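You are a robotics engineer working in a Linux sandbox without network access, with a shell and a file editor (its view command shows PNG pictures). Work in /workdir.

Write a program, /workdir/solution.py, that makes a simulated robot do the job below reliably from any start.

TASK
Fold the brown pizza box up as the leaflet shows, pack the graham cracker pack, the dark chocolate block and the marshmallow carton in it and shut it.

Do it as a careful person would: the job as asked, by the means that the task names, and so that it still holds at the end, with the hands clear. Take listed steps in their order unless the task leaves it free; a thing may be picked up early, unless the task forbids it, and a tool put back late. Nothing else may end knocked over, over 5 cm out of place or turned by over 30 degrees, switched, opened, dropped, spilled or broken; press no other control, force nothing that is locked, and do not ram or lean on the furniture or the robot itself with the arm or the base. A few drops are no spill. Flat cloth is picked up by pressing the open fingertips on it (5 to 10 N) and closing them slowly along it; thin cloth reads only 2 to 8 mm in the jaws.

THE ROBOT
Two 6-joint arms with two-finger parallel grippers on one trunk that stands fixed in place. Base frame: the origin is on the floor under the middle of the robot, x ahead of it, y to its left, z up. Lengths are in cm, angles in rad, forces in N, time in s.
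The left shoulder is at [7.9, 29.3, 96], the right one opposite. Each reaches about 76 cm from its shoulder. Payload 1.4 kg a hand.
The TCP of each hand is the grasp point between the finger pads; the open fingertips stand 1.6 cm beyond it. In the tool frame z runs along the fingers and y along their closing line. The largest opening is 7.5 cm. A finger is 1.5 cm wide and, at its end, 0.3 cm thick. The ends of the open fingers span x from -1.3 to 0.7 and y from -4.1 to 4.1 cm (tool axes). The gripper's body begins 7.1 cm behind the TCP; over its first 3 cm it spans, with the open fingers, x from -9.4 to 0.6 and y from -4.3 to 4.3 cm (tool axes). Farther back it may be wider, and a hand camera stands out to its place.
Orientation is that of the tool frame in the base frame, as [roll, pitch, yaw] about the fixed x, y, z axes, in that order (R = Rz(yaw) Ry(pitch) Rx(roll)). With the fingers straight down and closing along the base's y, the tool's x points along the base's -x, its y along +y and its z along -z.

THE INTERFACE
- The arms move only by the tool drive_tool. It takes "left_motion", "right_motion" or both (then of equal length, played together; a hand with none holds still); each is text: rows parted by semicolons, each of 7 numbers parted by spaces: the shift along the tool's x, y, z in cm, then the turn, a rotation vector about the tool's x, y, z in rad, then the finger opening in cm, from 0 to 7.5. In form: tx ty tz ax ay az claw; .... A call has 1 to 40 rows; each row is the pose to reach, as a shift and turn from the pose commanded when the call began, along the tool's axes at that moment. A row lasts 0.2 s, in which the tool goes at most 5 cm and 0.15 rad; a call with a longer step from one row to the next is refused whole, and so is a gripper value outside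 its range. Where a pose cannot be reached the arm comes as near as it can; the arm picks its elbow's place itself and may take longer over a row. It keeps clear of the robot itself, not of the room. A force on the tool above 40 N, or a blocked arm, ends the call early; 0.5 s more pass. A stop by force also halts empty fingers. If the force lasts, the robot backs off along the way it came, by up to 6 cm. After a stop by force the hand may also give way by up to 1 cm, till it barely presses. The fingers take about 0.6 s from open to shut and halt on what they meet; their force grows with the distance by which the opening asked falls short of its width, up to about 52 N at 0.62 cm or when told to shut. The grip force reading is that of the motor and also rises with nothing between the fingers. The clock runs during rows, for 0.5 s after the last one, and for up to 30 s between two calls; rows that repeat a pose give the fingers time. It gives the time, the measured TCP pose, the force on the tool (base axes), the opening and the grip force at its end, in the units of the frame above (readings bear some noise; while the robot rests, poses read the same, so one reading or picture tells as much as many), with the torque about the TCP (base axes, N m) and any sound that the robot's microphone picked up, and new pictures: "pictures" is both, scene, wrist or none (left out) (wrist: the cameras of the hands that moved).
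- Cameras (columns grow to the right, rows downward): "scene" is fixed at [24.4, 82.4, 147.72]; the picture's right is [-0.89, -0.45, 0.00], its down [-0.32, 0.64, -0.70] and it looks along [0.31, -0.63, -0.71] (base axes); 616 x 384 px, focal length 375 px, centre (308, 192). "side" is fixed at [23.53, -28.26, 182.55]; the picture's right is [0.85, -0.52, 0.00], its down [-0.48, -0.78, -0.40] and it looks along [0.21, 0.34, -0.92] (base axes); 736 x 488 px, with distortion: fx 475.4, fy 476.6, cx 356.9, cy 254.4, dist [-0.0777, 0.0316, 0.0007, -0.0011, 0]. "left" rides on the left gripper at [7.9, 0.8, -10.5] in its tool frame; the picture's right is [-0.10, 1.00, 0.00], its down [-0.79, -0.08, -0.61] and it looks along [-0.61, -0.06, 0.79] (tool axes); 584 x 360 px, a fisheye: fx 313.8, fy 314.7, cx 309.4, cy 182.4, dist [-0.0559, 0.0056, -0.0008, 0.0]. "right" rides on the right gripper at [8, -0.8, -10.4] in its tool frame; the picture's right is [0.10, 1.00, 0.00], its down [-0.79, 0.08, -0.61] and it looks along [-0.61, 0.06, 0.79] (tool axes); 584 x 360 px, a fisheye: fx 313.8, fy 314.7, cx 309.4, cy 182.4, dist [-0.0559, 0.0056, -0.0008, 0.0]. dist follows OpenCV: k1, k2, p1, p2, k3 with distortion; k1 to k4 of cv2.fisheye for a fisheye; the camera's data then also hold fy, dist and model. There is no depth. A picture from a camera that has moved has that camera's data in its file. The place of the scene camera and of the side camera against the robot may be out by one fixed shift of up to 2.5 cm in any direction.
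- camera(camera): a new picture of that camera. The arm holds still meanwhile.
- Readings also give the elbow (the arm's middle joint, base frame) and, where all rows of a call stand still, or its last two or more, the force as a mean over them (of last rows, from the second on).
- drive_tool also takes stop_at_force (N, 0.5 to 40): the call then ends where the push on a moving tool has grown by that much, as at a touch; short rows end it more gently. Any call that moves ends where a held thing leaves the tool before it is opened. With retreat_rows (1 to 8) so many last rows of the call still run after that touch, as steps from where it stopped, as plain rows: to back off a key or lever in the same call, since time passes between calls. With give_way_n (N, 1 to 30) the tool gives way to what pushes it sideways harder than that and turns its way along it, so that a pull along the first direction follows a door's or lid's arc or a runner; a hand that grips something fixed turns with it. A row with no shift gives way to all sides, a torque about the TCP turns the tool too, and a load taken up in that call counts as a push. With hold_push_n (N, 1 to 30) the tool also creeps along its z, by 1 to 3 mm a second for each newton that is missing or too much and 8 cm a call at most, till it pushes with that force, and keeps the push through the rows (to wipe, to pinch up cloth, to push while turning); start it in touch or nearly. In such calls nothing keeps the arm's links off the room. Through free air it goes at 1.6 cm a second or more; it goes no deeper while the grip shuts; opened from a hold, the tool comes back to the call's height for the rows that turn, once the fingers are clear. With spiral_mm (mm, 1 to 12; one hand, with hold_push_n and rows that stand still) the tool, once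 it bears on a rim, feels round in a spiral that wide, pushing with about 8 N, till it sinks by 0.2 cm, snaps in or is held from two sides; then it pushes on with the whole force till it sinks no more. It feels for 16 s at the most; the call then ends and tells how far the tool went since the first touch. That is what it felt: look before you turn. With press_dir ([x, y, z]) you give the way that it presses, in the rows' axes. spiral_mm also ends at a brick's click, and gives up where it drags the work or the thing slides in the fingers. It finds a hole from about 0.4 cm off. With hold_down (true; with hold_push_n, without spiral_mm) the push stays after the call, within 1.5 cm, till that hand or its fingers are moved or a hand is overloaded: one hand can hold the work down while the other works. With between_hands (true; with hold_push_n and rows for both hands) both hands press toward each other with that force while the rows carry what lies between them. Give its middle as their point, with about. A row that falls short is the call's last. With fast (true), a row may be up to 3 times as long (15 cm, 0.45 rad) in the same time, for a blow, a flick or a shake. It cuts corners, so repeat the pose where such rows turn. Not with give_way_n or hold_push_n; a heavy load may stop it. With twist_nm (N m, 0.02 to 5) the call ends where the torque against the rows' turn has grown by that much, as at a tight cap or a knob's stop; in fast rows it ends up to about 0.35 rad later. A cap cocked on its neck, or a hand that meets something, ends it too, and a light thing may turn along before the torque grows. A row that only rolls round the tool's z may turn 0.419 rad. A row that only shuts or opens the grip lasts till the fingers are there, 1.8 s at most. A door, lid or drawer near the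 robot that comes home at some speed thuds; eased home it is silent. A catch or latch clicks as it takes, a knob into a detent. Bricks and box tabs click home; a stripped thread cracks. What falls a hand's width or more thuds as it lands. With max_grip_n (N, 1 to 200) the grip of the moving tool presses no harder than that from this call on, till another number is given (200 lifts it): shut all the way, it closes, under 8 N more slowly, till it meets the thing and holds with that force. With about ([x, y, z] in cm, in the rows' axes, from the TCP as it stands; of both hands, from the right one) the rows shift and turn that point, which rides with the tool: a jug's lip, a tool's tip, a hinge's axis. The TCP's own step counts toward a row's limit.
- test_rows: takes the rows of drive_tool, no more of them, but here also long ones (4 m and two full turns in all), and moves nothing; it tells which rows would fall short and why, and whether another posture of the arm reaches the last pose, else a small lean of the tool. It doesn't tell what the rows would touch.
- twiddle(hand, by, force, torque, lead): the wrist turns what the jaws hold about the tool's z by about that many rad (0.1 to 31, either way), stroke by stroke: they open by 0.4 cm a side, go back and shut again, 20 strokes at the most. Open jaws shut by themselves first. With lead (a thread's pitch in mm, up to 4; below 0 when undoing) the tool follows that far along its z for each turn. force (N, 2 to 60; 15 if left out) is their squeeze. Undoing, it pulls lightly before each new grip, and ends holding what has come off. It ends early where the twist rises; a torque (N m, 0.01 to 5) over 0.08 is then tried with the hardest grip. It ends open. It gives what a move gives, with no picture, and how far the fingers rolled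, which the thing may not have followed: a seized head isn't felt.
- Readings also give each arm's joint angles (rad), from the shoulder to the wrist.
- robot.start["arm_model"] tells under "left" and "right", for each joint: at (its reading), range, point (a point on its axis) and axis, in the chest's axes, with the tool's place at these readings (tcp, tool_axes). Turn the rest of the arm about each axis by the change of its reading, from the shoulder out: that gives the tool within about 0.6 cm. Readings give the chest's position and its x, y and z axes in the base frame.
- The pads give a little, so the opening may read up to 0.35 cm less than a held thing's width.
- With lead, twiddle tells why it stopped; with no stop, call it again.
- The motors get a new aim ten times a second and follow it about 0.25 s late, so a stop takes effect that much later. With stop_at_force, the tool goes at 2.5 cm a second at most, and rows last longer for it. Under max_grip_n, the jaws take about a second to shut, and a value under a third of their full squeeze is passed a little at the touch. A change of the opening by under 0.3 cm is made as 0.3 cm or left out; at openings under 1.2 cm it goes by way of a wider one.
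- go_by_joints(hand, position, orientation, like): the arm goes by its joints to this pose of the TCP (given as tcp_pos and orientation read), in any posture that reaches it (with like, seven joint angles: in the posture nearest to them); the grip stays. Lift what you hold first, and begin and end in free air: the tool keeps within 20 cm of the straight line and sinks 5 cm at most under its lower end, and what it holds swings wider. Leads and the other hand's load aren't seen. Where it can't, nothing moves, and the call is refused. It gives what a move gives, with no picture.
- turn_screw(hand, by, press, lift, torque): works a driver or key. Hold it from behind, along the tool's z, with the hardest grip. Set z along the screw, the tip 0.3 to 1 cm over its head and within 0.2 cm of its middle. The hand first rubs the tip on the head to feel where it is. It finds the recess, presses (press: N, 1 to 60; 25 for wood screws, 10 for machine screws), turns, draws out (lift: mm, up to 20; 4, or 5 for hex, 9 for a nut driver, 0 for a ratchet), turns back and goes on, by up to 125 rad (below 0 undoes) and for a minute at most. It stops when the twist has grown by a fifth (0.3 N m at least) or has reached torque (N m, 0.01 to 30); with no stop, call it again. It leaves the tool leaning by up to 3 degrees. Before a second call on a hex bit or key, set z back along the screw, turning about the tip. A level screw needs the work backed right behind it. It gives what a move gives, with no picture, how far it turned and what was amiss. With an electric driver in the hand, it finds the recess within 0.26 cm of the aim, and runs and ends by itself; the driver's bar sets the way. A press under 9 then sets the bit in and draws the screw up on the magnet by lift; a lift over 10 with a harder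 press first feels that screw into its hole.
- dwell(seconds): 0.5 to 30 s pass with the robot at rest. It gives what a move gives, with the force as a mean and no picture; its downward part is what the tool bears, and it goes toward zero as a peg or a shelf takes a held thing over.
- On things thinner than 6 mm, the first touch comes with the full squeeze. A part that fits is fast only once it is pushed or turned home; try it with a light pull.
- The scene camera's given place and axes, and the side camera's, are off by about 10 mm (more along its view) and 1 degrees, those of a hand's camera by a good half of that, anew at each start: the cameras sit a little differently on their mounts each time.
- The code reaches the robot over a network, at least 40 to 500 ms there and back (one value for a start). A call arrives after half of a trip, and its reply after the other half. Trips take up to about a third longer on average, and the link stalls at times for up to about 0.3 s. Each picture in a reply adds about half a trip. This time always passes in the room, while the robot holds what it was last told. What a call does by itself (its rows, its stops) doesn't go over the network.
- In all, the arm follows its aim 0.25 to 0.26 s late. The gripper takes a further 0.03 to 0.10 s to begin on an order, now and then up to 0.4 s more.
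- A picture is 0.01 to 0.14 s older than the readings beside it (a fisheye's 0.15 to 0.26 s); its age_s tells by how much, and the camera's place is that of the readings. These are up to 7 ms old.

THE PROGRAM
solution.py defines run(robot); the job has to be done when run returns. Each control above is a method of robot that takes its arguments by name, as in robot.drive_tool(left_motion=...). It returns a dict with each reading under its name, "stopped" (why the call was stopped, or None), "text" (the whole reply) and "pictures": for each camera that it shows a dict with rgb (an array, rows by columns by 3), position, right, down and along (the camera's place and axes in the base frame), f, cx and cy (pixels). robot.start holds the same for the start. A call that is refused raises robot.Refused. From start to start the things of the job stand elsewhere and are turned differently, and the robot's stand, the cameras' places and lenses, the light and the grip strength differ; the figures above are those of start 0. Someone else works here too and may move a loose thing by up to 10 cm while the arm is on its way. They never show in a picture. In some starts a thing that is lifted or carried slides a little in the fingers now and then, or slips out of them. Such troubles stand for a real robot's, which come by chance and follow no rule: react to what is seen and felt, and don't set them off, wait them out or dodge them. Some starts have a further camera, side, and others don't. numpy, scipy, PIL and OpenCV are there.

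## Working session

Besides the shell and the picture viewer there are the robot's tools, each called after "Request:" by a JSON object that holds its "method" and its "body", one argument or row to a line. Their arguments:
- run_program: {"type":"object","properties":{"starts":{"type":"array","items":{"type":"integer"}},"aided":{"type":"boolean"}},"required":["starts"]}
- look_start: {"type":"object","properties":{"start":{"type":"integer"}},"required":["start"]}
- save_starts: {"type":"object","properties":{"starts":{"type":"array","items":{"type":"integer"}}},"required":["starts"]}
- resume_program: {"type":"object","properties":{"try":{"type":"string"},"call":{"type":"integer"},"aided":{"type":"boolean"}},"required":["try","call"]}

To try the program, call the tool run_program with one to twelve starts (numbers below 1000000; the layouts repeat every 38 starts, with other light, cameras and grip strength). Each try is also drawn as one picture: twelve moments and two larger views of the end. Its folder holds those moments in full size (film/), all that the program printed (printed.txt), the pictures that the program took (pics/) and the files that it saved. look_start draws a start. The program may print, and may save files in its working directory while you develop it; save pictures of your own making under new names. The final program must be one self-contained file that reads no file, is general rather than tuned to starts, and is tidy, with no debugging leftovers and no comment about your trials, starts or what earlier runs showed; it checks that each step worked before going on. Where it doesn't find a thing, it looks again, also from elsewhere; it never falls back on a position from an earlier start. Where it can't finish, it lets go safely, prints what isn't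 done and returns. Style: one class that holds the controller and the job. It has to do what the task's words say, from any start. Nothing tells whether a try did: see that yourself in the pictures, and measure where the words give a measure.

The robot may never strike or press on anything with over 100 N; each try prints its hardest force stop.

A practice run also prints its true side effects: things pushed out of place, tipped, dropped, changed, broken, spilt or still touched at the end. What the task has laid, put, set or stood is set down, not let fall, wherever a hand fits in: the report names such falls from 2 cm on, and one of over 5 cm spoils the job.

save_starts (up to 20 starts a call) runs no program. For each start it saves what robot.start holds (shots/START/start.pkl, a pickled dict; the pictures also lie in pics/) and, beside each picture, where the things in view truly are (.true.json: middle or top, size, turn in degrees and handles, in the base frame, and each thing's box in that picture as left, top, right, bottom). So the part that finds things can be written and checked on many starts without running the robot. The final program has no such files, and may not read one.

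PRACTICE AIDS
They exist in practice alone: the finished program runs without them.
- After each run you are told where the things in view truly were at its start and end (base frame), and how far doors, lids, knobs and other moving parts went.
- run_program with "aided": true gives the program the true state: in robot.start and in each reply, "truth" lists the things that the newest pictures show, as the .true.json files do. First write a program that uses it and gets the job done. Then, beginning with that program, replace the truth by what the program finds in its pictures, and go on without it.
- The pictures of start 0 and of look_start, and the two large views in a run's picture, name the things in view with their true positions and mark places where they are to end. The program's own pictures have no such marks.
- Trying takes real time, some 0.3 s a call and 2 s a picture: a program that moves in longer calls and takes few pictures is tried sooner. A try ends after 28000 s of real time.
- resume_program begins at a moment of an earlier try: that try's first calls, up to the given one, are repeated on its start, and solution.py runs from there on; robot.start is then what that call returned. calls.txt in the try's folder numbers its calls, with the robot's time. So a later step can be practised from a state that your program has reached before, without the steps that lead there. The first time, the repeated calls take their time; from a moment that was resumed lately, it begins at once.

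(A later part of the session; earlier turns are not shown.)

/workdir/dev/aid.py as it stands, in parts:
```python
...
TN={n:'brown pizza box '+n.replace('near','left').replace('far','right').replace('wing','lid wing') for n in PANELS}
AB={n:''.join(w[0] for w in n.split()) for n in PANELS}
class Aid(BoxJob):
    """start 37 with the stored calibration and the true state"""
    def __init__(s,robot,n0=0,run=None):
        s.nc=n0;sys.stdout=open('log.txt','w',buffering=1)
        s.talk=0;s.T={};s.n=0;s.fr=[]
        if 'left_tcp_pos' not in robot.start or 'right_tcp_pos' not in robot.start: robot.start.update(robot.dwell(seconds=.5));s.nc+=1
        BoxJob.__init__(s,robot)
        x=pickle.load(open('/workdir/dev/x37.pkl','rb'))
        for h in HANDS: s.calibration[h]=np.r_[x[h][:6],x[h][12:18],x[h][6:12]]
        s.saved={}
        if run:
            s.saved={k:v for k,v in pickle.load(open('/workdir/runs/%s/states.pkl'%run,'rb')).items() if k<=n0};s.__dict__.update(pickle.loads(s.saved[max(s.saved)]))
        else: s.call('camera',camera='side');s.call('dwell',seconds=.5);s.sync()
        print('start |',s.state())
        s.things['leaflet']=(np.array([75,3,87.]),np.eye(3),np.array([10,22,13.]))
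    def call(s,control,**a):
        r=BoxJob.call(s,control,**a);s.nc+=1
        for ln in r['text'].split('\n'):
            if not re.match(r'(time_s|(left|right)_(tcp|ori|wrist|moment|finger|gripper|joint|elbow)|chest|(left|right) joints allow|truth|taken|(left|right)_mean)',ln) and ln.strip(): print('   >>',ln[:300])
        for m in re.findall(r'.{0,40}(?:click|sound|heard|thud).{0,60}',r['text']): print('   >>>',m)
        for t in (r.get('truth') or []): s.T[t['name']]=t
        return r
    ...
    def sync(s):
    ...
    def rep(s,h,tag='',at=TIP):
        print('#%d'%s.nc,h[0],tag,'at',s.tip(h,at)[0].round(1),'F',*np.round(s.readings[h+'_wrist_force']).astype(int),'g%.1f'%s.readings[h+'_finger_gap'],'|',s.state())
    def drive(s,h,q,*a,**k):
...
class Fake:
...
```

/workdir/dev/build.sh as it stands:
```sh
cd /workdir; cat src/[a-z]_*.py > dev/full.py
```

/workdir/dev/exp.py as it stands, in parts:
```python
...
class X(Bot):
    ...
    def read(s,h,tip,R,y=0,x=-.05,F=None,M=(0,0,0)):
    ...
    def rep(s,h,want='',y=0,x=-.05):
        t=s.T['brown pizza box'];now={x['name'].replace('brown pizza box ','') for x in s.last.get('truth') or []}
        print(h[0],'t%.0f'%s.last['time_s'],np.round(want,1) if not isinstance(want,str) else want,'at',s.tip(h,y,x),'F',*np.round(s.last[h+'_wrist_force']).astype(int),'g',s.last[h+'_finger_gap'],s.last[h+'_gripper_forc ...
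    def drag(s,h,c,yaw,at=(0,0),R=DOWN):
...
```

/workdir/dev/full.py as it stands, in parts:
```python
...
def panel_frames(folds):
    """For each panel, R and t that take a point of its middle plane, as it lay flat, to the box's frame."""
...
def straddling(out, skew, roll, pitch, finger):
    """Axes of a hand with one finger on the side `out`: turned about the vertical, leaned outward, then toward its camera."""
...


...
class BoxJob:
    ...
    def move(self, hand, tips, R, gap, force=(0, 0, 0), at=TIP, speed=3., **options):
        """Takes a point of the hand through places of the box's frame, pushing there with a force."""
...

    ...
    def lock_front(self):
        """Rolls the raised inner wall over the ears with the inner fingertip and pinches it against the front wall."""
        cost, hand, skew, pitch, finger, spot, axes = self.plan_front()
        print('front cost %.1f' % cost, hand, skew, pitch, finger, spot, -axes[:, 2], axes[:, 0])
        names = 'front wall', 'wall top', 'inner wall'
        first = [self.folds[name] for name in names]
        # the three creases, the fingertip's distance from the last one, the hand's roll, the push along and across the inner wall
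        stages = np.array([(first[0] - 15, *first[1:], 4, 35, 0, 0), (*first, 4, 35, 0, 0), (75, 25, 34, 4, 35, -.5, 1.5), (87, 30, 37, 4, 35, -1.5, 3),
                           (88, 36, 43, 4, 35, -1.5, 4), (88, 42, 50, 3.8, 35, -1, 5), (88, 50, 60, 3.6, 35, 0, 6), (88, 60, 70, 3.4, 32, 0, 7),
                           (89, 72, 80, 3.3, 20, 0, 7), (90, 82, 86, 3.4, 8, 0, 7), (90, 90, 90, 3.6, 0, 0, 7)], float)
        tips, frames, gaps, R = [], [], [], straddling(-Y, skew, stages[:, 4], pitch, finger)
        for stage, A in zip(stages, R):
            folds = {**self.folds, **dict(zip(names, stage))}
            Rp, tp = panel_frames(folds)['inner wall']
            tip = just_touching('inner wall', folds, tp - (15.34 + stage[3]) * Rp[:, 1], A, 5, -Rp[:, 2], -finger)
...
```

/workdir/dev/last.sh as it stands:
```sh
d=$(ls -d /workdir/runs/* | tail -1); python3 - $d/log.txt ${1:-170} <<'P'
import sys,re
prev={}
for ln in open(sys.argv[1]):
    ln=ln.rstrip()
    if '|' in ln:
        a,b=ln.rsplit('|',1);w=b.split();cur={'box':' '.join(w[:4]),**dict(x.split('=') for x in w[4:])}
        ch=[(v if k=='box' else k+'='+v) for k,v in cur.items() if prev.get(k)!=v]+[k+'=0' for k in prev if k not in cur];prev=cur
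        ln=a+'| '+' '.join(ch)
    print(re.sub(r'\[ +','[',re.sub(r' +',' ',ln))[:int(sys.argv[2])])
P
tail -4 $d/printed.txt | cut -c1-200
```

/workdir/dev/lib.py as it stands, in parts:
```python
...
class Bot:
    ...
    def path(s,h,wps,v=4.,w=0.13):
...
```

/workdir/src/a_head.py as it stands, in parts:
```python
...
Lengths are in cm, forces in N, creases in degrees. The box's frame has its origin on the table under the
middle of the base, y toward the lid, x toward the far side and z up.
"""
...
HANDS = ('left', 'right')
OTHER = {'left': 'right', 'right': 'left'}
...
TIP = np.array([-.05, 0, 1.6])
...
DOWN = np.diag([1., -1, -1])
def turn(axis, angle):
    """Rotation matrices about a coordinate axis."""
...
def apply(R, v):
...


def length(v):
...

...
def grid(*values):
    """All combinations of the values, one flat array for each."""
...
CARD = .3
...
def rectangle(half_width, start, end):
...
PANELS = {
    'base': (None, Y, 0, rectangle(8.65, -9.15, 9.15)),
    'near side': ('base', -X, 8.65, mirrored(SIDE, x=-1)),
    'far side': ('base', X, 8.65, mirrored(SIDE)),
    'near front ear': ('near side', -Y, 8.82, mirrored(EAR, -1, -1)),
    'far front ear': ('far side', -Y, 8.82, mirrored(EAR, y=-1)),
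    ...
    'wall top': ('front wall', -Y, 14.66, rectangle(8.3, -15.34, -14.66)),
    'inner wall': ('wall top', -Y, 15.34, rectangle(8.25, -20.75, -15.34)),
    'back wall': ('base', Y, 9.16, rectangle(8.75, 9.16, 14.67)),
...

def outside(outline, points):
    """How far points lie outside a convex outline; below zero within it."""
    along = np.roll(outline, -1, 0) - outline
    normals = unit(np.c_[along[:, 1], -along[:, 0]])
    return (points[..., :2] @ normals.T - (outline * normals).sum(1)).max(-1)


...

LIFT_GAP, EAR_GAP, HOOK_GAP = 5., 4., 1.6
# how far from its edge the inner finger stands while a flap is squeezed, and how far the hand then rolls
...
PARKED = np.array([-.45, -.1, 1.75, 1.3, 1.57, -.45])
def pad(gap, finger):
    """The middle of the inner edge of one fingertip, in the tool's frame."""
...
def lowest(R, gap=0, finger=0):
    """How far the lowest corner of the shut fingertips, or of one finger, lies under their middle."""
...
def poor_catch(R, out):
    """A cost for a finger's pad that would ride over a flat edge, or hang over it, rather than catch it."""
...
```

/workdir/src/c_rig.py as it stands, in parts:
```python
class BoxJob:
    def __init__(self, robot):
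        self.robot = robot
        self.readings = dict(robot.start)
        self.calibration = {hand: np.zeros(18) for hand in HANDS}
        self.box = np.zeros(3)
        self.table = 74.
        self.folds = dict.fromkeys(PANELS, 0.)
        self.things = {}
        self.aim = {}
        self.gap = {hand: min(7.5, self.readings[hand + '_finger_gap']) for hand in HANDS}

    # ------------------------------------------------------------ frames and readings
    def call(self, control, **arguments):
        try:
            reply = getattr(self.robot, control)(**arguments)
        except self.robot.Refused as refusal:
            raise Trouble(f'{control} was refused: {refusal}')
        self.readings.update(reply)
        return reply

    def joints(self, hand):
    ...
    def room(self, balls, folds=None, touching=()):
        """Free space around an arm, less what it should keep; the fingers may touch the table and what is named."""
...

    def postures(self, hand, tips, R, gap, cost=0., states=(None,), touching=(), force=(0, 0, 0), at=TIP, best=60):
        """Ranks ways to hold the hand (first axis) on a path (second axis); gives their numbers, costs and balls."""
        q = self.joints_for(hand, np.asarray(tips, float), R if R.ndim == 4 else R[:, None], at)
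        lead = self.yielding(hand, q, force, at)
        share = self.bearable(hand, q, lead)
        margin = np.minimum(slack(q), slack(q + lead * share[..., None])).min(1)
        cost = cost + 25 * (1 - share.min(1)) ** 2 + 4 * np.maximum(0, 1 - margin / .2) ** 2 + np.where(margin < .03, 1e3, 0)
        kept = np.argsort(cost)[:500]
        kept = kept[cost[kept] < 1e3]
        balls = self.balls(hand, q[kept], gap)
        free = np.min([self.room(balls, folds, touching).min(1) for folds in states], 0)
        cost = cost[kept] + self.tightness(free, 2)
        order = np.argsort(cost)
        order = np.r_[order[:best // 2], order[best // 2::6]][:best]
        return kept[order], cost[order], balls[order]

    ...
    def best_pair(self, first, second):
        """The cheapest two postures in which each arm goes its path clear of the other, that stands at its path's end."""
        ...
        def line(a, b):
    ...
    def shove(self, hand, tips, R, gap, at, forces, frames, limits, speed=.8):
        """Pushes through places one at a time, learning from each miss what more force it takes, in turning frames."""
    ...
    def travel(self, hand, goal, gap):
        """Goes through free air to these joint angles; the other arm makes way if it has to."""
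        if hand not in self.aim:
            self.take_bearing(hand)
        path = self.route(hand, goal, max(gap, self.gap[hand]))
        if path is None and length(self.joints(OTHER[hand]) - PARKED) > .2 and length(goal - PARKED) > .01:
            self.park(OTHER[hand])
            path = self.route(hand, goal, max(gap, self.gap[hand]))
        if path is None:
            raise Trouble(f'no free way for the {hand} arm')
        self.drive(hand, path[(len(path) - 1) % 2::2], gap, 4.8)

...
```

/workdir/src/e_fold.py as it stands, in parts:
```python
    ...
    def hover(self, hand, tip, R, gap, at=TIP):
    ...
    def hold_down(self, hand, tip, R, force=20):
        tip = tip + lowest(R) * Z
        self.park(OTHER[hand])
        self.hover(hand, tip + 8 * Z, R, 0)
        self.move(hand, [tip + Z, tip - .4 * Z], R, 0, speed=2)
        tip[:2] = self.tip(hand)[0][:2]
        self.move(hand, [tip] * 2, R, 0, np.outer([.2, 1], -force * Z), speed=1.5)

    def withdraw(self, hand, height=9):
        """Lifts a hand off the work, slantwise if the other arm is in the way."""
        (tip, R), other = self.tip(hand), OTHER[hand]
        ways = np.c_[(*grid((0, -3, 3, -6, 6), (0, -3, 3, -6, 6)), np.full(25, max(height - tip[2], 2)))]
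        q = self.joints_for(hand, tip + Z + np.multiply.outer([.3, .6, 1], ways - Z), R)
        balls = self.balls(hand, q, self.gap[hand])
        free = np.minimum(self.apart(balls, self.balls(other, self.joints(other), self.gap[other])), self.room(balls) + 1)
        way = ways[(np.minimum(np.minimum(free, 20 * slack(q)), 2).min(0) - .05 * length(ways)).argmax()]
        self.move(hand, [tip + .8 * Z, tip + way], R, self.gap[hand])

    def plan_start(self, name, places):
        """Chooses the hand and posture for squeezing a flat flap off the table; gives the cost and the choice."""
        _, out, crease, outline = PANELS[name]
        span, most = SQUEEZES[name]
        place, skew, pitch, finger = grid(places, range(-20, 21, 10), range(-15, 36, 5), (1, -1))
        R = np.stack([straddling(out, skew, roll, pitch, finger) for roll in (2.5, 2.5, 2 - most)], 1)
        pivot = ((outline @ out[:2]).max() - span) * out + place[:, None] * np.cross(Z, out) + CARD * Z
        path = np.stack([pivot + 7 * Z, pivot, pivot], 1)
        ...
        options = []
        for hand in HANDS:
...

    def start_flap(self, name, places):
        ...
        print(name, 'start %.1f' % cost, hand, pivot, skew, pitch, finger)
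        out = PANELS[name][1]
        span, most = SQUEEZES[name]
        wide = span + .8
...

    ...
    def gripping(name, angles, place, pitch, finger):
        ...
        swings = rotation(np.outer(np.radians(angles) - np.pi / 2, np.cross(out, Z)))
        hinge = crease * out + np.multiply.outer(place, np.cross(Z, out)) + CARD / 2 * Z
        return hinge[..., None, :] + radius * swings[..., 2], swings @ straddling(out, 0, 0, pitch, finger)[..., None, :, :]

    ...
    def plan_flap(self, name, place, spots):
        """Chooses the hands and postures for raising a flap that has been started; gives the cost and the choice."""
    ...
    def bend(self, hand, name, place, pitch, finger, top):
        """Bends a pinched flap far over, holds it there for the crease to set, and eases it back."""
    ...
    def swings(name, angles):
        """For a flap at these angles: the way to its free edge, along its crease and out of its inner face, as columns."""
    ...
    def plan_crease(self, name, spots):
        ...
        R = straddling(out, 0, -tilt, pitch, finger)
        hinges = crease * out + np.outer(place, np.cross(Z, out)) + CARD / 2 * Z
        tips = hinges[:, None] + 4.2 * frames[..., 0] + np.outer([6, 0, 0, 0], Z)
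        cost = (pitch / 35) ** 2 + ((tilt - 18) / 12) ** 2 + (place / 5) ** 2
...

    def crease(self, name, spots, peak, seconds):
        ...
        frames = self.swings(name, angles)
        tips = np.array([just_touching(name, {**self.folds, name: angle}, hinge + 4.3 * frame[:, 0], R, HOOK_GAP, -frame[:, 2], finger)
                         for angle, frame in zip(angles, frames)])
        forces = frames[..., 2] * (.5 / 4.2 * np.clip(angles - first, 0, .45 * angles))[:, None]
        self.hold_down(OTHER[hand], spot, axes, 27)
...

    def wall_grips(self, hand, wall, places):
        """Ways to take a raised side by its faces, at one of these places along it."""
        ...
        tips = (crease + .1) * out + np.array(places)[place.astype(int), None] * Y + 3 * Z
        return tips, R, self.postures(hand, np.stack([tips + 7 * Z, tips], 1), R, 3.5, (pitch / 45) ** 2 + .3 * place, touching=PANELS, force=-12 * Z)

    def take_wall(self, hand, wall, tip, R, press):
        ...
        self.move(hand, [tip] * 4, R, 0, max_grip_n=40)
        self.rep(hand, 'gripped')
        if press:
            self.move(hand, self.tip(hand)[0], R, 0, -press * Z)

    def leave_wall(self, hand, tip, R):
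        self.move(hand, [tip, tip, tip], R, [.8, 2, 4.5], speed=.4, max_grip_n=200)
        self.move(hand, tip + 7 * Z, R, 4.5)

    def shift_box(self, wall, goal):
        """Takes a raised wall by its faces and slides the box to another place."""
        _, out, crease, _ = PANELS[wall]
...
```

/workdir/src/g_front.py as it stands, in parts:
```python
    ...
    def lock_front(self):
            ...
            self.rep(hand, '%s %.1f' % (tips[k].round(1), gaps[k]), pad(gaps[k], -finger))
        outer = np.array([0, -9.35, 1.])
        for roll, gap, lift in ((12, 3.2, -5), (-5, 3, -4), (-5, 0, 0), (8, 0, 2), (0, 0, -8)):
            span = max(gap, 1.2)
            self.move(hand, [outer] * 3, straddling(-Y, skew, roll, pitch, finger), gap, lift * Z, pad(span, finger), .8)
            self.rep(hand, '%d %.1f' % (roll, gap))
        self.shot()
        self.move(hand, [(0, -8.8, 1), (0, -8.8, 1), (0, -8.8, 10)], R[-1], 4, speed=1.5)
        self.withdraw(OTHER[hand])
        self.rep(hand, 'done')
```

Request:
{"method": "resume_program", "body": {
  "try": "054_start37",
  "call": 197,
  "aided": true
}}

```text
start 37: the program ran to its end; ended at 554 s after 14 calls; force stops 0; side effects: none; picture: runs/062_start37/film.png
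truly, at the start (base frame, cm): brown pizza box middle [46.6, 2.2, 74.1], turned 2.0 degrees; graham cracker pack middle [22.1, -27.0, 75.1], turned -92.0 degrees; brown pizza box inside top [46.6, 2.4, 74.3], turned 2.0 degrees; dark chocolate block middle [40.6, -22.0, 74.8], turned -162.0 degrees; marshmallow carton middle [40.9, -37.2, 75.3], turned -142.0 degrees; brown pizza box left side middle [35.2, 1.8, 74.1], turned to -0.0 degrees (shut 90.0, open 0.0); brown pizza box left front ear middle [35.6, -9.9, 74.1], turned to -0.0 degrees (shut 90.0, open 0.0); brown pizza box left back ear middle [34.9, 13.6, 74.1], turned to 0.0 degrees (shut 90.0, open 0.0); brown pizza box front wall middle [47.0, -9.7, 74.1], turned to -0.0 degrees (shut 90.0, open 0.0); brown pizza box wall top middle [47.1, -12.8, 74.1], turned to -0.0 degrees (shut 90.0, open 0.0); brown pizza box inner wall middle [47.2, -15.9, 74.1], turned to -0.0 degrees (shut 90.0, open 0.0); brown pizza box back wall middle [46.3, 14.1, 74.1], turned to -0.0 degrees (shut 90.0, open 0.0); brown pizza box left lid wing middle [35.6, 25.5, 74.1], turned to 0.0 degrees (shut 90.0, open 0.0); brown pizza box right side middle [58.1, 2.5, 74.1], turned to -0.0 degrees (shut 90.0, open 0.0); brown pizza box right front ear middle [58.4, -9.2, 74.1], turned to -0.0 degrees (shut 90.0, open 0.0); brown pizza box lid middle [46.0, 25.5, 74.1], turned to 0.0 degrees (shut 90.0, open 0.0)
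truly, at the end (base frame, cm): brown pizza box middle [39.0, 9.7, 74.2], turned -5.0 degrees; graham cracker pack middle [22.1, -27.0, 75.1], turned -92.0 degrees; brown pizza box inside top [39.0, 9.8, 74.3], turned -5.0 degrees; dark chocolate block middle [40.6, -22.1, 74.8], turned -164.0 degrees; marshmallow carton middle [40.9, -37.2, 75.3], turned -142.0 degrees; brown pizza box front wall middle [38.1, 0.5, 76.9], turned to 89.6 degrees (shut 90.0, open 0.0); brown pizza box inner wall middle [38.2, 1.2, 77.0], turned to 98.4 degrees (shut 90.0, open 0.0); brown pizza box wall top middle [38.1, 0.9, 79.7], turned to 80.7 degrees (shut 90.0, open 0.0); brown pizza box left side middle [30.4, 10.5, 76.9], turned to 90.2 degrees (shut 90.0, open 0.0); brown pizza box right side middle [47.6, 8.9, 76.9], turned to 89.7 degrees (shut 90.0, open 0.0); brown pizza box back wall middle [40.1, 21.5, 74.2], turned to -0.1 degrees (shut 90.0, open 0.0); brown pizza box left back ear middle [30.7, 22.2, 76.9], turned to -15.1 degrees (shut 90.0, open 0.0); brown pizza box right back ear middle [48.9, 20.5, 76.9], turned to -3.2 degrees (shut 90.0, open 0.0); leaflet middle [72.5, 8.0, 87.3], turned -83.0 degrees; brown pizza box lid middle [41.2, 32.9, 74.1], turned to 0.1 degrees (shut 90.0, open 0.0); brown pizza box left lid wing middle [30.9, 34.2, 74.2], turned to 0.5 degrees (shut 90.0, open 0.0)
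truly, parts that move: brown pizza box left side turns from 90 (shut) to 0 (open) degrees: -0 at the start, -0 to 90.2 on the way, 90.2 at the end; brown pizza box left front ear turns from 90 (shut) to 0 (open) degrees: -0 at the start, -0 to -0 on the way, -0 at the end; brown pizza box left back ear turns from 90 (shut) to 0 (open) degrees: 0 at the start, -15.1 to 0 on the way, -15.1 at the end; brown pizza box front wall turns from 90 (shut) to 0 (open) degrees: -0 at the start, -0 to 90 on the way, 89.6 at the end; brown pizza box wall top turns from 90 (shut) to 0 (open) degrees: -0 at the start, -0 to 80.7 on the way, 80.7 at the end; brown pizza box inner wall turns from 90 (shut) to 0 (open) degrees: -0 at the start, -0 to 110.5 on the way, 98.4 at the end; brown pizza box back wall turns from 90 (shut) to 0 (open) degrees: -0 at the start, -0.1 to 0.2 on the way, -0.1 at the end; brown pizza box left lid wing turns from 90 (shut) to 0 (open) degrees: 0 at the start, 0 to 0.5 on the way, 0.5 at the end
```

```bash
cd /workdir; bash dev/last.sh
```

```text
start | 38.9 9.4 y-5 t0 ns=90 fs=90 nfe=90 ffe=90 nbe=-15 fbe=-3 fw=90 wt=70 iw=109
left 1 4.462496651856559 [2. 35. -1. 25. 300. 270. 7.]
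left -1 34.79915255878949 [0. 10. -1. 35. 160. 270. 7.]
right 1 5.364043996603896 [3.5 30. -1. 25. 60. 270. 5. ]
right -1 35.69763120237274 [0. 5. -1. 35. 200. 90. 5.]
#199 l at [-1.9 -9. 1.6] F -1 0 3 g4.0 | 
#200 l pinch at [-2.1 -8.8 1.4] F -1 2 0 g0.8 | 39.0 9.6 y-5 t0 iw=110
 [90.0, 69.6, 110.5] [0. -8.52 0.24] 49.9 0.85
 [90.0, 69.6, 110.4] [0. -8.51 0.24] 10.7 0.91
#203 r at [7.1 -8.5 6.9] F 5 4 0 g0.0 | 
 [90.0, 69.9, 110.1] [0. -8.51 0.23] 11.0 0.91
#204 r 10 at [6.9 -8.9 5.8] F -1 -1 7 g0.0 | 39.0 9.7 y-5 t0 wt=71
 [90.0, 70.6, 109.5] [0. -8.52 0.23] 10.7 0.91
#205 r 20 at [6.9 -8.7 5.9] F 4 3 19 g0.0 | iw=109
 [90.0, 70.8, 109.3] [0. -8.52 0.22] 10.7 0.91
#206 r 30 at [6.8 -8.7 5.9] F 0 0 25 g0.0 | 
 [89.9, 71.1, 109.0] [0. -8.52 0.22] 10.6 0.91
#207 l pinch at [-2.1 -8.7 1.3] F 0 0 0 g0.9 | wt=74 iw=106
 [89.8, 73.8, 106.4] [0. -8.52 0.19] 5.9 0.93
#208 l pinch at [-2.1 -8.7 1.3] F 0 0 0 g0.9 | 
 [89.8, 74.2, 106.0] [0. -8.52 0.19] 5.6 0.93
 >> heard: click, click
 >>> heard: click, click
#209 l open at [-2.2 -8.7 1.3] F -1 0 1 g1.3 | wt=81 iw=98
 [89.6, 80.7, 98.4] [0. -8.39 0.12] 0.0 1.33
#210 l open at [-2.2 -8.7 1.3] F 0 1 0 g3.0 | 
 [89.6, 80.7, 98.4] [0. -8.39 0.12] 0.0 3.02
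#211 r at [6.8 -8.7 9.9] F -3 0 -1 g0.0 | 
 [89.6, 80.7, 98.4] [0. -8.39 0.12] 0.1 3.02
```

```bash
cd /workdir; cat > solution.py <<'E'
import sys
sys.path.insert(0,'/workdir/dev')
from aid import *
def run(robot):
    b=Aid(robot,189,'056_start37');b.talk=1;b.call('dwell',seconds=.5);b.sync();h='right';o='left'
    def st():
        a=[b.T['brown pizza box '+n]['now'] for n in('front wall','wall top','inner wall')]
        R,t=panel_frames({**b.folds,**dict(zip(('front wall','wall top','inner wall'),a))})['inner wall'];print('     ',a,(t-21*R[:,1]).round(2),b.readings[h+'_gripper_force'],b.readings[h+'_finger_gap'])
    b.rep(h);b.rep(o);st()
    tip,R=b.tip(h);tip[2]=.8;R=straddling(-Y,0,0,0,-1)
    b.move(h,[tip]*4,R,0,max_grip_n=5)
    b.move(h,[tip+1.2*Z]*2,R,0,6*Z,speed=.5);b.rep(h,'up');st()
    for z,f in ((1.7,4),(1.2,7),(.6,9)):
        tip[2]=z;b.move(h,[tip]*2,R,0,-f*Z,speed=.25);b.rep(h,'down');st()
    b.move(h,[tip]*4,R,0);b.rep(h);st()
    b.move(h,[tip+1.2*Z]*2,R,0,6*Z,speed=.5);b.rep(h,'up');st()
    b.move(h,[tip+1.2*Z]*4,R,0,max_grip_n=14);b.rep(h,'14');st()
    for z,f in ((1.7,12),(1.2,17),(.6,20)):
        tip[2]=z;b.move(h,[tip]*2,R,0,-f*Z,speed=.4);b.rep(h,'down');st()
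    for g in (8,4):
        b.move(h,[tip]*4,R,0,-15*Z,max_grip_n=g);b.rep(h,'pinch %d'%g);st()
    for g in (1.3,3):
        b.move(h,[tip]*3,R,g);b.rep(h,'open');st()
E

```

```text
(no output)
```

Request:
{"method": "resume_program", "body": {
  "try": "056_start37",
  "call": 189,
  "aided": true
}}

```text
start 37: the program ran to its end; ended at 545 s after 16 calls; force stops 0; side effects: snack box is still touched; picture: runs/063_start37/film.png
truly, at the start (base frame, cm): brown pizza box middle [46.6, 2.2, 74.1], turned 2.0 degrees; graham cracker pack middle [22.1, -27.0, 75.1], turned -92.0 degrees; brown pizza box inside top [46.6, 2.4, 74.3], turned 2.0 degrees; dark chocolate block middle [40.6, -22.0, 74.8], turned -162.0 degrees; marshmallow carton middle [40.9, -37.2, 75.3], turned -142.0 degrees; brown pizza box left side middle [35.2, 1.8, 74.1], turned to -0.0 degrees (shut 90.0, open 0.0); brown pizza box left front ear middle [35.6, -9.9, 74.1], turned to -0.0 degrees (shut 90.0, open 0.0); brown pizza box left back ear middle [34.9, 13.6, 74.1], turned to 0.0 degrees (shut 90.0, open 0.0); brown pizza box front wall middle [47.0, -9.7, 74.1], turned to -0.0 degrees (shut 90.0, open 0.0); brown pizza box wall top middle [47.1, -12.8, 74.1], turned to -0.0 degrees (shut 90.0, open 0.0); brown pizza box inner wall middle [47.2, -15.9, 74.1], turned to -0.0 degrees (shut 90.0, open 0.0); brown pizza box back wall middle [46.3, 14.1, 74.1], turned to -0.0 degrees (shut 90.0, open 0.0); brown pizza box left lid wing middle [35.6, 25.5, 74.1], turned to 0.0 degrees (shut 90.0, open 0.0); brown pizza box right side middle [58.1, 2.5, 74.1], turned to -0.0 degrees (shut 90.0, open 0.0); brown pizza box right front ear middle [58.4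, -9.2, 74.1], turned to -0.0 degrees (shut 90.0, open 0.0); brown pizza box lid middle [46.0, 25.5, 74.1], turned to 0.0 degrees (shut 90.0, open 0.0)
truly, at the end (base frame, cm): brown pizza box middle [38.7, 9.8, 74.1], turned -2.0 degrees; graham cracker pack middle [22.1, -27.0, 75.1], turned -92.0 degrees; brown pizza box inside top [38.7, 10.0, 74.3], turned -2.0 degrees; dark chocolate block middle [40.6, -22.1, 74.8], turned -164.0 degrees; marshmallow carton middle [40.9, -37.2, 75.3], turned -142.0 degrees; brown pizza box front wall middle [38.3, 0.7, 76.9], turned to 89.6 degrees (shut 90.0, open 0.0); brown pizza box inner wall middle [38.3, 1.4, 77.1], turned to 98.9 degrees (shut 90.0, open 0.0); brown pizza box wall top middle [38.3, 1.0, 79.7], turned to 80.2 degrees (shut 90.0, open 0.0); brown pizza box left front ear middle [32.6, 1.2, 76.9], turned to 89.6 degrees (shut 90.0, open 0.0); brown pizza box left side middle [30.0, 10.2, 76.9], turned to 90.2 degrees (shut 90.0, open 0.0); brown pizza box back wall middle [39.1, 21.7, 74.1], turned to 0.0 degrees (shut 90.0, open 0.0); brown pizza box left back ear middle [29.7, 21.8, 76.9], turned to -15.1 degrees (shut 90.0, open 0.0); brown pizza box right side middle [47.3, 9.5, 76.9], turned to 90.0 degrees (shut 90.0, open 0.0); brown pizza box right back ear middle [47.9, 21.2, 76.9], turned to -3.2 degrees (shut 90.0, open 0.0); brown pizza box lid middle [39.5, 33.1, 74.2], turned to -0.0 degrees (shut 90.0, open 0.0); brown pizza box left lid wing middle [29.2, 33.9, 74.2], turned to 0.5 degrees (shut 90.0, open 0.0)
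truly, parts that move: brown pizza box left side turns from 90 (shut) to 0 (open) degrees: -0 at the start, -0 to 90.3 on the way, 90.2 at the end; brown pizza box left front ear turns from 90 (shut) to 0 (open) degrees: -0 at the start, -0 to 89.9 on the way, 89.6 at the end; brown pizza box left back ear turns from 90 (shut) to 0 (open) degrees: 0 at the start, -15.1 to 0 on the way, -15.1 at the end; brown pizza box front wall turns from 90 (shut) to 0 (open) degrees: -0 at the start, -0 to 90.4 on the way, 89.6 at the end; brown pizza box wall top turns from 90 (shut) to 0 (open) degrees: -0 at the start, -0 to 97.4 on the way, 80.2 at the end; brown pizza box inner wall turns from 90 (shut) to 0 (open) degrees: -0 at the start, -0 to 112.9 on the way, 98.9 at the end; brown pizza box back wall turns from 90 (shut) to 0 (open) degrees: -0 at the start, -0 to 0.1 on the way, 0 at the end; brown pizza box left lid wing turns from 90 (shut) to 0 (open) degrees: 0 at the start, 0 to 0.5 on the way, 0.5 at the end
```

```bash
cd /workdir; bash dev/last.sh
```

```text
start | 38.6 9.8 y-2 t0 ns=90 fs=90 nfe=90 ffe=90 nbe=-15 fbe=-3 fw=90 wt=67 iw=113
#190 r at [-0. -8.8 0.5] F 2 2 6 g0.8 | 
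#190 l at [-2.7 2.9 0.5] F -2 0 29 g0.0 | 
 [90.1, 67.1, 112.9] [0. -8.52 0.26] 47.8 0.83
#192 r up at [-0.2 -9. 0.6] F -1 -1 -9 g0.9 | wt=69 iw=111
 [90.0, 68.9, 111.1] [0. -8.52 0.24] 4.8 0.91
#193 r down at [-0.1 -8.8 0.9] F 0 1 2 g0.9 | wt=70 iw=110
 [90.0, 70.1, 110.0] [0. -8.52 0.23] 4.6 0.91
#194 r down at [-0. -8.8 0.8] F -1 0 6 g0.9 | wt=77 iw=103
 [89.7, 77.2, 103.1] [0. -8.52 0.15] 5.7 0.93
 >> heard: click, click
 >>> heard: click, click
#195 r down at [-0. -8.7 0.6] F -1 0 8 g0.9 | wt=80 iw=100
 [89.7, 80.3, 100.1] [0. -8.52 0.12] 5.9 0.93
#196 r at [-0.1 -8.9 0.5] F -1 -2 0 g0.9 | 
 [89.7, 80.3, 100.1] [0. -8.52 0.12] 5.7 0.93
#197 r up at [-0.2 -9. 0.7] F 0 0 -2 g0.9 | 
 [89.7, 80.2, 100.2] [0. -8.52 0.12] 5.7 0.93
#198 r 14 at [-0.2 -8.9 0.9] F 0 0 0 g0.9 | 
 [89.7, 80.2, 100.2] [0. -8.52 0.12] 13.2 0.91
#199 r down at [0. -8.8 0.9] F -2 -1 9 g0.9 | 38.7 9.8 y-2 t0
 [89.7, 80.2, 100.2] [0. -8.52 0.12] 13.3 0.91
#200 r down at [0. -8.7 0.9] F 1 2 16 g0.9 | 
 [89.7, 80.2, 100.2] [0. -8.52 0.12] 13.6 0.91
#201 r down at [-0. -8.7 0.4] F 0 0 18 g0.9 | 
 [90.0, 80.2, 100.2] [0. -8.52 0.12] 13.5 0.91
#202 r pinch 8 at [0. -8.8 0.3] F 2 1 15 g0.9 | 
 [89.7, 80.2, 100.1] [0. -8.51 0.12] 9.9 0.91
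#203 r pinch 4 at [0. -8.7 0.4] F -2 0 13 g0.9 | 
 [89.7, 80.2, 100.1] [0. -8.51 0.12] 5.2 0.91
#204 r open at [-0.3 -8.9 0.4] F 5 3 -1 g1.3 | iw=99
 [89.6, 80.2, 98.9] [0. -8.39 0.12] 0.0 1.31
#205 r open at [-0.3 -8.9 0.3] F 1 1 0 g3.0 | 
 [89.6, 80.2, 98.9] [0. -8.39 0.12] 0.1 3.02
```

```bash
cd /workdir; python3 - <<'E'
import re
s=open('src/a_head.py').read()
s=s.replace('''def outside(outline, points):''','''def width_of(name):
    _, out, crease, outline = PANELS[name]
    return (outline @ out[:2]).max() - crease


def hinge_of(name, place=0.):
    """A point on a flap's crease in the flat blank, so far from the middle of its free edge."""
    _, out, crease, outline = PANELS[name]
    along = np.cross(Z, out)
    edge = outline[outline @ out[:2] > crease + width_of(name) - .01]
    return crease * out + np.multiply.outer(edge.mean(0) @ along[:2] + place, along) + CARD / 2 * Z


def outside(outline, points):''')
s=s.replace("(-8.3, -20.75","(-8.3, -20.75").replace("rectangle(8.25, -20.75, -15.34)","rectangle(8.25, -20.8, -15.34)")
open('src/a_head.py','w').write(s)
s=open('src/e_fold.py').read()
s=s.replace("pivot = ((outline @ out[:2]).max() - span) * out + place[:, None] * np.cross(Z, out) + CARD * Z","pivot = hinge_of(name, place) + (width_of(name) - span) * out + CARD / 2 * Z")
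s=s.replace("""        _, out, crease, outline = PANELS[name]
        radius = (outline @ out[:2]).max() - crease - 2.2
""","""        out, radius = PANELS[name][1], width_of(name) - 2.2
""").replace("hinge = crease * out + np.multiply.outer(place, np.cross(Z, out)) + CARD / 2 * Z","hinge = hinge_of(name, place)")
s=s.replace("""        _, out, crease, outline = PANELS[name]
        width = (outline @ out[:2]).max() - crease
        hinge = crease * out + place * np.cross(Z, out) + CARD / 2 * Z
""","""        out, width, hinge = PANELS[name][1], width_of(name), hinge_of(name, place)
""").replace("""        _, out, crease, outline = PANELS[name]
        width, finger, first = (outline @ out[:2]).max() - crease, bend[2], self.folds[name]
        hinge = crease * out + place * np.cross(Z, out) + CARD / 2 * Z
""","""        out, width, hinge = PANELS[name][1], width_of(name), hinge_of(name, place)
        finger, first = bend[2], self.folds[name]
""").replace("""        hinges = crease * out + np.outer(place, np.cross(Z, out)) + CARD / 2 * Z
        tips = hinges[:, None] + 4.2 * frames""","""        hinges = hinge_of(name, place)
        tips = hinges[:, None] + (width_of(name) - 1.3) * frames""").replace("hinge + 4.3 * frame[:, 0]","hinge + (width_of(name) - 1.2) * frame[:, 0]").replace("(.5 / 4.2 * np.clip","(.5 / (width_of(name) - 1.3) * np.clip")
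s=s.replace("""        _, out, crease, outline = PANELS[name]
        span, most""","""        out = PANELS[name][1]
        span, most""").replace("""        _, out, crease, outline = PANELS[name]
        frames = self.swings(name, [85""","""        out = PANELS[name][1]
        frames = self.swings(name, [85""")
s=s.replace("""        self.move(hand, [tip] * 2, R, 0, np.outer([.2, 1], -force * Z), speed=1.5)
""","""        self.move(hand, [tip] * 2, R, 0, np.outer([.2, 1], -force * Z), speed=1.5)
        self.busy.add(hand)
""").replace("""        self.move(hand, [tip + .8 * Z, tip + way], R, self.gap[hand])
""","""        self.move(hand, [tip + .8 * Z, tip + way], R, self.gap[hand])
        self.busy.discard(hand)
""").replace("""        self.rep(hand, 'gripped')
        if press:""","""        self.rep(hand, 'gripped')
        self.busy.add(hand)
        if press:""").replace("""        self.move(hand, tip + 7 * Z, R, 4.5)

    def shift_box""","""        self.move(hand, tip + 7 * Z, R, 4.5)
        self.busy.discard(hand)

    def shift_box""")
open('src/e_fold.py','w').write(s)
s=open('src/c_rig.py').read()
s=s.replace("        self.aim = {}\n","        self.aim = {}\n        self.busy = set()\n").replace("if path is None and length(self.joints(OTHER[hand]) - PARKED) > .2 and","if path is None and OTHER[hand] not in self.busy and")
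open('src/c_rig.py','w').write(s)
s=open('src/g_front.py').read()
a=s.index("        outer = np.array([0, -9.35, 1.])")
s=s[:a]+'''        outer = np.array([0, -9.35, 1.])
        for roll, gap, lift in ((12, 3.2, -5), (-5, 3, -4), (-5, 0, 0), (0, 0, 0)):
            self.move(hand, [outer] * 3, straddling(-Y, skew, roll, pitch, finger), gap, lift * Z, pad(max(gap, 1.2), finger), .8)
            self.rep(hand, '%d %.1f' % (roll, gap))
        locked = self.seat_tabs(hand, R[-1])
        self.move(hand, [(0, -8.8, 1), (0, -8.8, 1), (0, -8.8, 10)], R[-1], 4, speed=1.5, max_grip_n=200)
        self.withdraw(OTHER[hand])
        self.rep(hand, 'done')
        return locked

    def seat_tabs(self, hand, R):
        """Rubs the lightly pinched front wall up and down, which draws the tabs into their slots; tells if they clicked."""
        middle, self.heard = np.array([0, -8.8, 0]), ''
        for grip in (5, 6, 4, 7):
            self.move(hand, [middle + .8 * Z] * 4, R, 0, max_grip_n=grip)
            self.move(hand, [middle + 2 * Z] * 2, R, 0, 6 * Z, speed=.5)
            self.move(hand, middle + np.outer([1.7, 1.7, 1.2, 1.2, .6, .6], Z), R, 0, np.outer([4, 4, 7, 7, 9, 9], -Z), speed=.25)
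            self.rep(hand, 'rubbed')
            if 'click' in self.heard:
                return True
        return False
'''
open('src/g_front.py','w').write(s)
s=open('src/c_rig.py').read()
s=s.replace("        self.readings.update(reply)\n","        self.readings.update(reply)\n        self.heard += ' '.join(line for line in reply['text'].splitlines() if line.startswith('heard'))\n").replace("        self.busy = set()\n","        self.busy = set()\n        self.heard = ''\n")
open('src/c_rig.py','w').write(s)
s=open('dev/aid.py').read()
s=s.replace("AB={n:''.join(w[0] for w in n.split()) for n in PANELS}","AB={n:''.join(w[0] for w in n.split()) for n in PANELS};AB['far wing']='fW';AB['near wing']='nW'")
s=s.replace("        for m in re.findall(r'.{0,40}(?:click|sound|heard|thud).{0,60}',r['text']): print('   >>>',m)\n","")
open('dev/aid.py','w').write(s)
E
bash dev/build.sh
cat > dev/t28.py <<'E'
import sys;sys.path.insert(0,'/workdir/dev')
from aid import *
import os,time;os.chdir('/tmp')
so=sys.stdout;b=Aid(Fake(),197,'054_start37');sys.stdout=so;b.sync()
b.folds.update({'near back ear':88,'far back ear':88})
for n in list(b.things):
    if n!='leaflet': del b.things[n]
lid=[(0,24,0),(3,24,0),(-3,24,0),(0,19,0),(4,19,0),(-4,19,0),(0,29,0)]
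for box in ((38,10,0),(38,0,0),(42,0,0),(46,0,0),(42,0,.4),(42,0,-.4),(46,0,.5),(38,-5,0)):
    b.box=np.array(box,float);t=time.time();out=[]
    for n in('near wing','far wing','lid flap'):
        b.folds[n]=0;r=b.plan_start(n,(0,-3,3));out.append('%s start %.1f%s'%(n[:4],r[0],r[1][0]))
        b.folds[n]=10;r=b.plan_flap(n,0,lid);out.append('raise %.1f%s'%(r[0],r[1][0] if len(r)>1 else ''))
        b.folds[n]=80
        if n!='lid flap': r=b.plan_crease(n,lid+[(0,34,.2),(0,12,.2)]);out.append('crease %.1f%s |'%(r[0],r[1][0] if len(r)>1 else ''))
        b.folds[n]=0
    print(box,*out,'%.0fs'%(time.time()-t))
E
python3 dev/t28.py
```

```text
(38, 10, 0) near start 0.0l raise 48.0l crease 8.7l | far  start 0.5l raise 11.8l crease 8.6l | lid  start 0.0l raise 9.7l 7s
(38, 0, 0) near start 0.0l raise 10.1l crease 3.0l | far  start 0.4l raise 7.2l crease 3.4l | lid  start 0.0l raise 4.3l 8s
(42, 0, 0) near start 0.0l raise 17.7l crease 5.3l | far  start 1.9l raise 11.0l crease 4.7l | lid  start 0.0l raise 5.6l 7s
(46, 0, 0) near start 0.0l raise 18.4l crease 6.6l | far  start 6.9l raise inf crease 6.5l | lid  start 0.0l raise 7.1l 6s
(42, 0, 0.4) near start 0.4l raise 47.6l crease 2.1l | far  start 0.0l raise 2.4l crease 2.2l | lid  start 0.1l raise 4.2l 7sTraceback (most recent call last):
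  File "/workdir/dev/t28.py", line 12, in <module>
    b.folds[n]=0;r=b.plan_start(n,(0,-3,3));out.append('%s start %.1f%s'%(n[:4],r[0],r[1][0]))
                                                                                     ~^^^
IndexError: tuple index out of range
```

```bash
cd /workdir; python3 - <<'E'
s=open('src/c_rig.py').read()
s=s.replace("""    def postures(self, hand, tips, R, gap, cost=0., states=(None,), touching=(), force=(0, 0, 0), at=TIP, best=60):
        \"\"\"Ranks ways to hold the hand (first axis) on a path (second axis); gives their numbers, costs and balls.\"\"\"""","""    def postures(self, hand, tips, R, gap, cost=0., states=(None,), touching=(), force=(0, 0, 0), at=TIP, best=60, stepwise=False):
        \"\"\"Ranks ways to hold the hand (first axis) on a path (second axis); gives their numbers, costs and balls.

        The hand keeps clear of the box in all the states, or stepwise in the one for each place of the path.
        \"\"\"""")
s=s.replace("free = np.min([self.room(balls, folds, touching).min(1) for folds in states], 0)","free = np.min([self.room(balls[:, k:k + 1] if stepwise else balls, folds, touching).min(1) for k, folds in enumerate(states)], 0)")
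open('src/c_rig.py','w').write(s)
s=open('src/a_head.py').read()
s=s.replace('''def outside(outline, points):''','''def pinching(name, states, point, bearing, finger):
    """Fingertip places and axes, for each state (second axis), of hands (first axis) that pinch a panel.

    The fingertips are at a point of the flat blank and come from a bearing in its plane.
    """
    R, t = map(np.array, zip(*(panel_frames(folds)[name] for folds in states)))
    flat = turn(2, np.radians(bearing)) @ turn(1, np.pi / 2) @ turn(2, finger * np.pi / 2) @ DOWN
    return apply(R, np.asarray(point, float)[..., None, :]) + t, R @ flat[..., None, :, :]


def outside(outline, points):''')
s=s.replace("LIFT_GAP, EAR_GAP","LID = 'back wall', 'lid', 'lid flap'\nLIFT_GAP, EAR_GAP")
open('src/a_head.py','w').write(s)
E
cat > src/h_lid.py <<'E'

    def posed(self, names, rows):
        """The box's states with these creases at the angles of each row."""
        return [{**self.folds, **dict(zip(names, row))} for row in rows]

    def steady(self, hand, states):
        """Ways to hold the box by a side, near the front, while the lid goes through these states."""
        ways = []
        for wall in ('near side', 'far side'):
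            tips, R, (numbers, costs, balls) = self.wall_grips(hand, wall, [-3, 0], states)
            ways += [(costs, [(wall, tips[i], R[i]) for i in numbers], balls)]
        costs, grips, balls = zip(*ways)
        return sum(grips, []), np.concatenate(costs), np.concatenate(balls)

    def plan_lid(self):
        states = self.posed(LID, [(18, 12, 36), (55, 8, 15), (91, 5, -5)])
        place, skew, pitch, finger = grid((0, -3, 3), (-10, 0, 10), range(-15, 31, 5), (1, -1))
        low = np.stack([straddling(Y, skew, 25, pitch, finger)] * 2, 1)
        tips, R = pinching('lid flap', states, np.c_[place, 34 + 0 * place, 0 * place], 90 + finger * pitch, finger)
        tips = np.concatenate([place[:, None, None] * X + [(0, 37.5, 8), (0, 37, .6)], tips], 1)
        cost = (pitch / 20) ** 2 + (skew / 8) ** 2 + (place / 5) ** 2 + poor_catch(low[:, 0], Y)
        options = []
        for hand in HANDS:
            total, i, grip = self.best_pair(self.postures(hand, tips, np.concatenate([low, R], 1), 3, cost, touching=LID), self.steady(OTHER[hand], states))
            if i is not None:
                options.append((total, hand, place[i], skew[i], pitch[i], finger[i], grip))
        return min(options, key=lambda option: option[0], default=(np.inf,))

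    def raise_lid(self):
        """Wedges under the lid's flap, lifts and pinches it, and stands the back wall up by it."""
        cost, hand, place, skew, pitch, finger, grip = self.plan_lid()
        print('lid cost %.1f' % cost, hand, place, skew, pitch, finger, grip[:2])
        R, at = straddling(Y, skew, 25, pitch, finger), pad(LIFT_GAP, finger)
        self.take_wall(OTHER[hand], *grip, 10)
        start = place * X + 38 * Y + lowest(R, LIFT_GAP, finger) * Z
        self.hover(hand, start + 8 * Z, R, LIFT_GAP, at)
        edge = start - 1.7 * Y
        self.move(hand, [start + Z, start - .3 * Z, edge - .2 * Z, edge], R, LIFT_GAP, [0 * Z, 0 * Z, -1 * Y, -3 * Y], at, 1.2)
        self.rep(hand, 'edge', at)
        # the three creases, the fingertip's distance from the last one, the hand's roll, the push along and across the flap
        stages = np.array([(1, 1, 16, 4.3, 32, -3, 1.5), (3, 2, 26, 3.8, 38, -2, 1.5), (7, 5, 33, 3, 38, -1, 1), (12, 9, 36, 2.4, 35, 0, 1), (18, 12, 36, 2, 28, 0, 1)])
        Rp, tp = map(np.array, zip(*(panel_frames(folds)['lid flap'] for folds in self.posed(LID, stages))))
        tips = apply(Rp, np.c_[place + 0 * stages[:, 3], 32 + stages[:, 3], 0 * stages[:, 3] - CARD / 2]) + tp
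        frames = Rp @ np.array([Y, X, Z]).T
        self.shove(hand, tips, straddling(Y, skew, stages[:, 4], pitch, finger), LIFT_GAP, at, apply(frames, stages[:, [5, 5, 6]] * [1, 0, 1]), frames, [(1, 1, 2)] * len(tips))
        states = self.posed(LID, np.linspace((18, 12, 36), (91, 5, -5), 9))
        tips, R = pinching('lid flap', states, (place, 34, 0), 90 + finger * pitch, finger)
        gaps = np.array([3.4, 1.8, .4, .4])
        self.move(hand, tips[[0] * 4], R[0], gaps * (gaps > 1), at=pad(gaps, finger), speed=1, max_grip_n=45)
        self.rep(hand, 'pinched')
        self.move(hand, tips, R, 0, speed=2)
        self.rep(hand, 'up')
        self.call('dwell', seconds=15)
        tips, R = pinching('lid flap', self.posed(LID, np.linspace((91, 5, -5), (55, 5, 0), 4)), (place, 34, 0), 90 + finger * pitch, finger)
        self.move(hand, tips, R, 0, speed=1.5)
        self.let_go(hand, tips[-1], R[-1])
        self.leave_wall(OTHER[hand], *grip[1:])
        self.rep(hand, 'done')

    def let_go(self, hand, tip, R):
        """Opens a pinch slowly and draws the fingers back."""
        self.move(hand, [tip] * 3, R, [.8, 2, 4.5], speed=.4, max_grip_n=200)
        self.move(hand, tip - 6 * R[:, 2], R, 4.5)

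    def plan_wing(self, name, first, last):
        """Chooses how to pinch a wing of the raised lid from its upper end and turn it from one angle to another."""
        out, options = PANELS[name][1], []
        slant, finger = grid(range(-10, 51, 10), (1, -1))
        point = (PANELS[name][2] + 3) * out + 27.7 * Y
        rest = [self.folds[crease] for crease in LID[:2]]
        for lean in (rest, (70, 5), (88, 5), (88, 20), (35, 0)):
            states = self.posed((*LID[:2], name), [(*rest, first), (*rest, first), *np.linspace((*rest, first), (*lean, last), 4)[1:]])
            tips, R = pinching(name, states, np.tile(point, (len(slant), 1)), 90 - out[0] * slant, finger)
            tips[:, 0] -= 6 * R[:, 0, :, 2]
            for hand in HANDS:
                cost = ((slant - 15) / 30) ** 2 + (np.abs(np.subtract(lean, rest)).sum() / 40) ** 2
                way = self.postures(hand, tips, R, np.array([5, 5, 1, 1, 1]), cost, states, (name, 'lid flap'), stepwise=True)
                total, i, grip = self.best_pair(way, self.steady(OTHER[hand], states[::4])) if len(way[0]) else (np.inf, None, None)
                if i is not None:
                    options.append((total, hand, point, slant[i], finger[i], lean, grip))
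        return min(options, key=lambda option: option[0], default=(np.inf,))
E
python3 - <<'E'
s=open('/workdir/src/e_fold.py').read()
s=s.replace("def wall_grips(self, hand, wall, places):","def wall_grips(self, hand, wall, places, states=(None,)):").replace("(pitch / 45) ** 2 + .3 * place, touching=PANELS, force=-12 * Z)","(pitch / 45) ** 2 + .3 * place, states, [wall], -12 * Z)")
open('/workdir/src/e_fold.py','w').write(s)
E
bash dev/build.sh
cat > dev/t28.py <<'E'
import sys;sys.path.insert(0,'/workdir/dev')
from aid import *
import os,time;os.chdir('/tmp')
so=sys.stdout;b=Aid(Fake(),197,'054_start37');sys.stdout=so;b.sync()
b.folds.update({'near back ear':88,'far back ear':88})
for n in list(b.things):
    if n!='leaflet': del b.things[n]
for f in (1,-1):
    print(pinching('lid flap',b.posed(LID,[(90,0,0)]),(0,34,0),90+f*20,f)[1][0],straddling(Y,0,0,20,f))
for box in ((38,10,0),(38,0,0),(46,10,0),(46,0,0),(42,10,.4),(42,10,-.4),(46,10,.5),(46,10,-.5),(38,20,0)):
    b.box=np.array(box,float);t=time.time();out=[]
    b.folds.update(dict(zip(LID,(0,0,10))));r=b.plan_lid();print(box,'lid %.1f'%r[0],r[1:2],np.array(r[2:6]))
    b.folds.update(dict(zip(LID,(53,5,5))))
    for n in('near wing','far wing'):
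        for a in((25,155),(25,110),(75,155)):
            r=b.plan_wing(n,*a);out.append('%s%s %.1f %s'%(n[:1],a,r[0],(r[1][0],int(r[3]),int(r[4]),r[5][0]) if len(r)>1 else ''))
    print('   ',*out,'%.0fs'%(time.time()-t))
E
python3 dev/t28.py
```

```text
[[-0.94  0.    0.34]
 [-0.    1.   -0.  ]
 [-0.34 -0.   -0.94]] [[-0.94  0.    0.34]
 [ 0.    1.   -0.  ]
 [-0.34  0.   -0.94]]
[[ 0.94  0.   -0.34]
 [-0.   -1.   -0.  ]
 [-0.34  0.   -0.94]] [[ 0.94  0.   -0.34]
 [ 0.   -1.    0.  ]
 [-0.34  0.   -0.94]]
(38, 10, 0) lid 1.0 ('left',) [ 0.  0. 15.  1.]
    n(25, 155) 32.2 ('l', 0, 1, 35) n(25, 110) 2.4 ('l', 40, 1, 35) n(75, 155) 31.7 ('l', 0, 1, 35) f(25, 155) inf  f(25, 110) inf  f(75, 155) inf  1s
(38, 0, 0) lid 1.3 ('left',) [-3.  0. 15.  1.]
    n(25, 155) inf  n(25, 110) 1.5 ('l', 30, -1, 53) n(75, 155) 32.2 ('l', -10, -1, 53) f(25, 155) inf  f(25, 110) 28.2 ('l', -10, 1, 53) f(75, 155) 30.8 ('l', 0, -1, 53) 2s
(46, 10, 0) lid 1.6 ('left',) [ 0.  0. 20.  1.]
    n(25, 155) inf  n(25, 110) 3.6 ('l', 40, 1, 35) n(75, 155) inf  f(25, 155) inf  f(25, 110) inf  f(75, 155) inf  1s
(46, 0, 0) lid 2.2 ('left',) [-3.  0. 20.  1.]
    n(25, 155) inf  n(25, 110) 2.3 ('l', 40, 1, 35) n(75, 155) 32.3 ('l', 0, -1, 53) f(25, 155) inf  f(25, 110) inf  f(75, 155) inf  1s
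(42, 10, 0.4) lid 30.0 ('left',) [  3. -10.  15.   1.]
    n(25, 155) 32.1 ('l', 30, -1, 35) n(25, 110) 0.1 ('l', 20, -1, 53) n(75, 155) 32.0 ('l', -10, -1, 53) f(25, 155) 35.4 ('l', 0, 1, 88) f(25, 110) 3.3 ('l', 0, 1, 53) f(75, 155) 30.1 ('l', 10, -1, 53) 1s
(42, 10, -0.4) lid 6.0 ('left',) [-3. 10. 30.  1.]
    n(25, 155) inf  n(25, 110) 5.6 ('l', 30, 1, 70) n(75, 155) inf  f(25, 155) inf  f(25, 110) inf  f(75, 155) inf  1s
(46, 10, 0.5) lid 31.4 ('left',) [ 3. 10. 20.  1.]
    n(25, 155) 31.4 ('l', 30, -1, 35) n(25, 110) 0.0 ('l', 10, -1, 53) n(75, 155) 31.4 ('l', 30, -1, 35) f(25, 155) 35.2 ('l', 0, 1, 70) f(25, 110) 2.6 ('l', 0, 1, 53) f(75, 155) 34.2 ('l', 10, 1, 70) 1s
(46, 10, -0.5) lid inf () []
    n(25, 155) inf  n(25, 110) inf  n(75, 155) inf  f(25, 155) inf  f(25, 110) inf  f(75, 155) inf  1s
(38, 20, 0) lid 1.6 ('left',) [ 0.  0. 20.  1.]
    n(25, 155) inf  n(25, 110) 2.7 ('l', 50, 1, 35) n(75, 155) inf  f(25, 155) inf  f(25, 110) inf  f(75, 155) inf  1s
```

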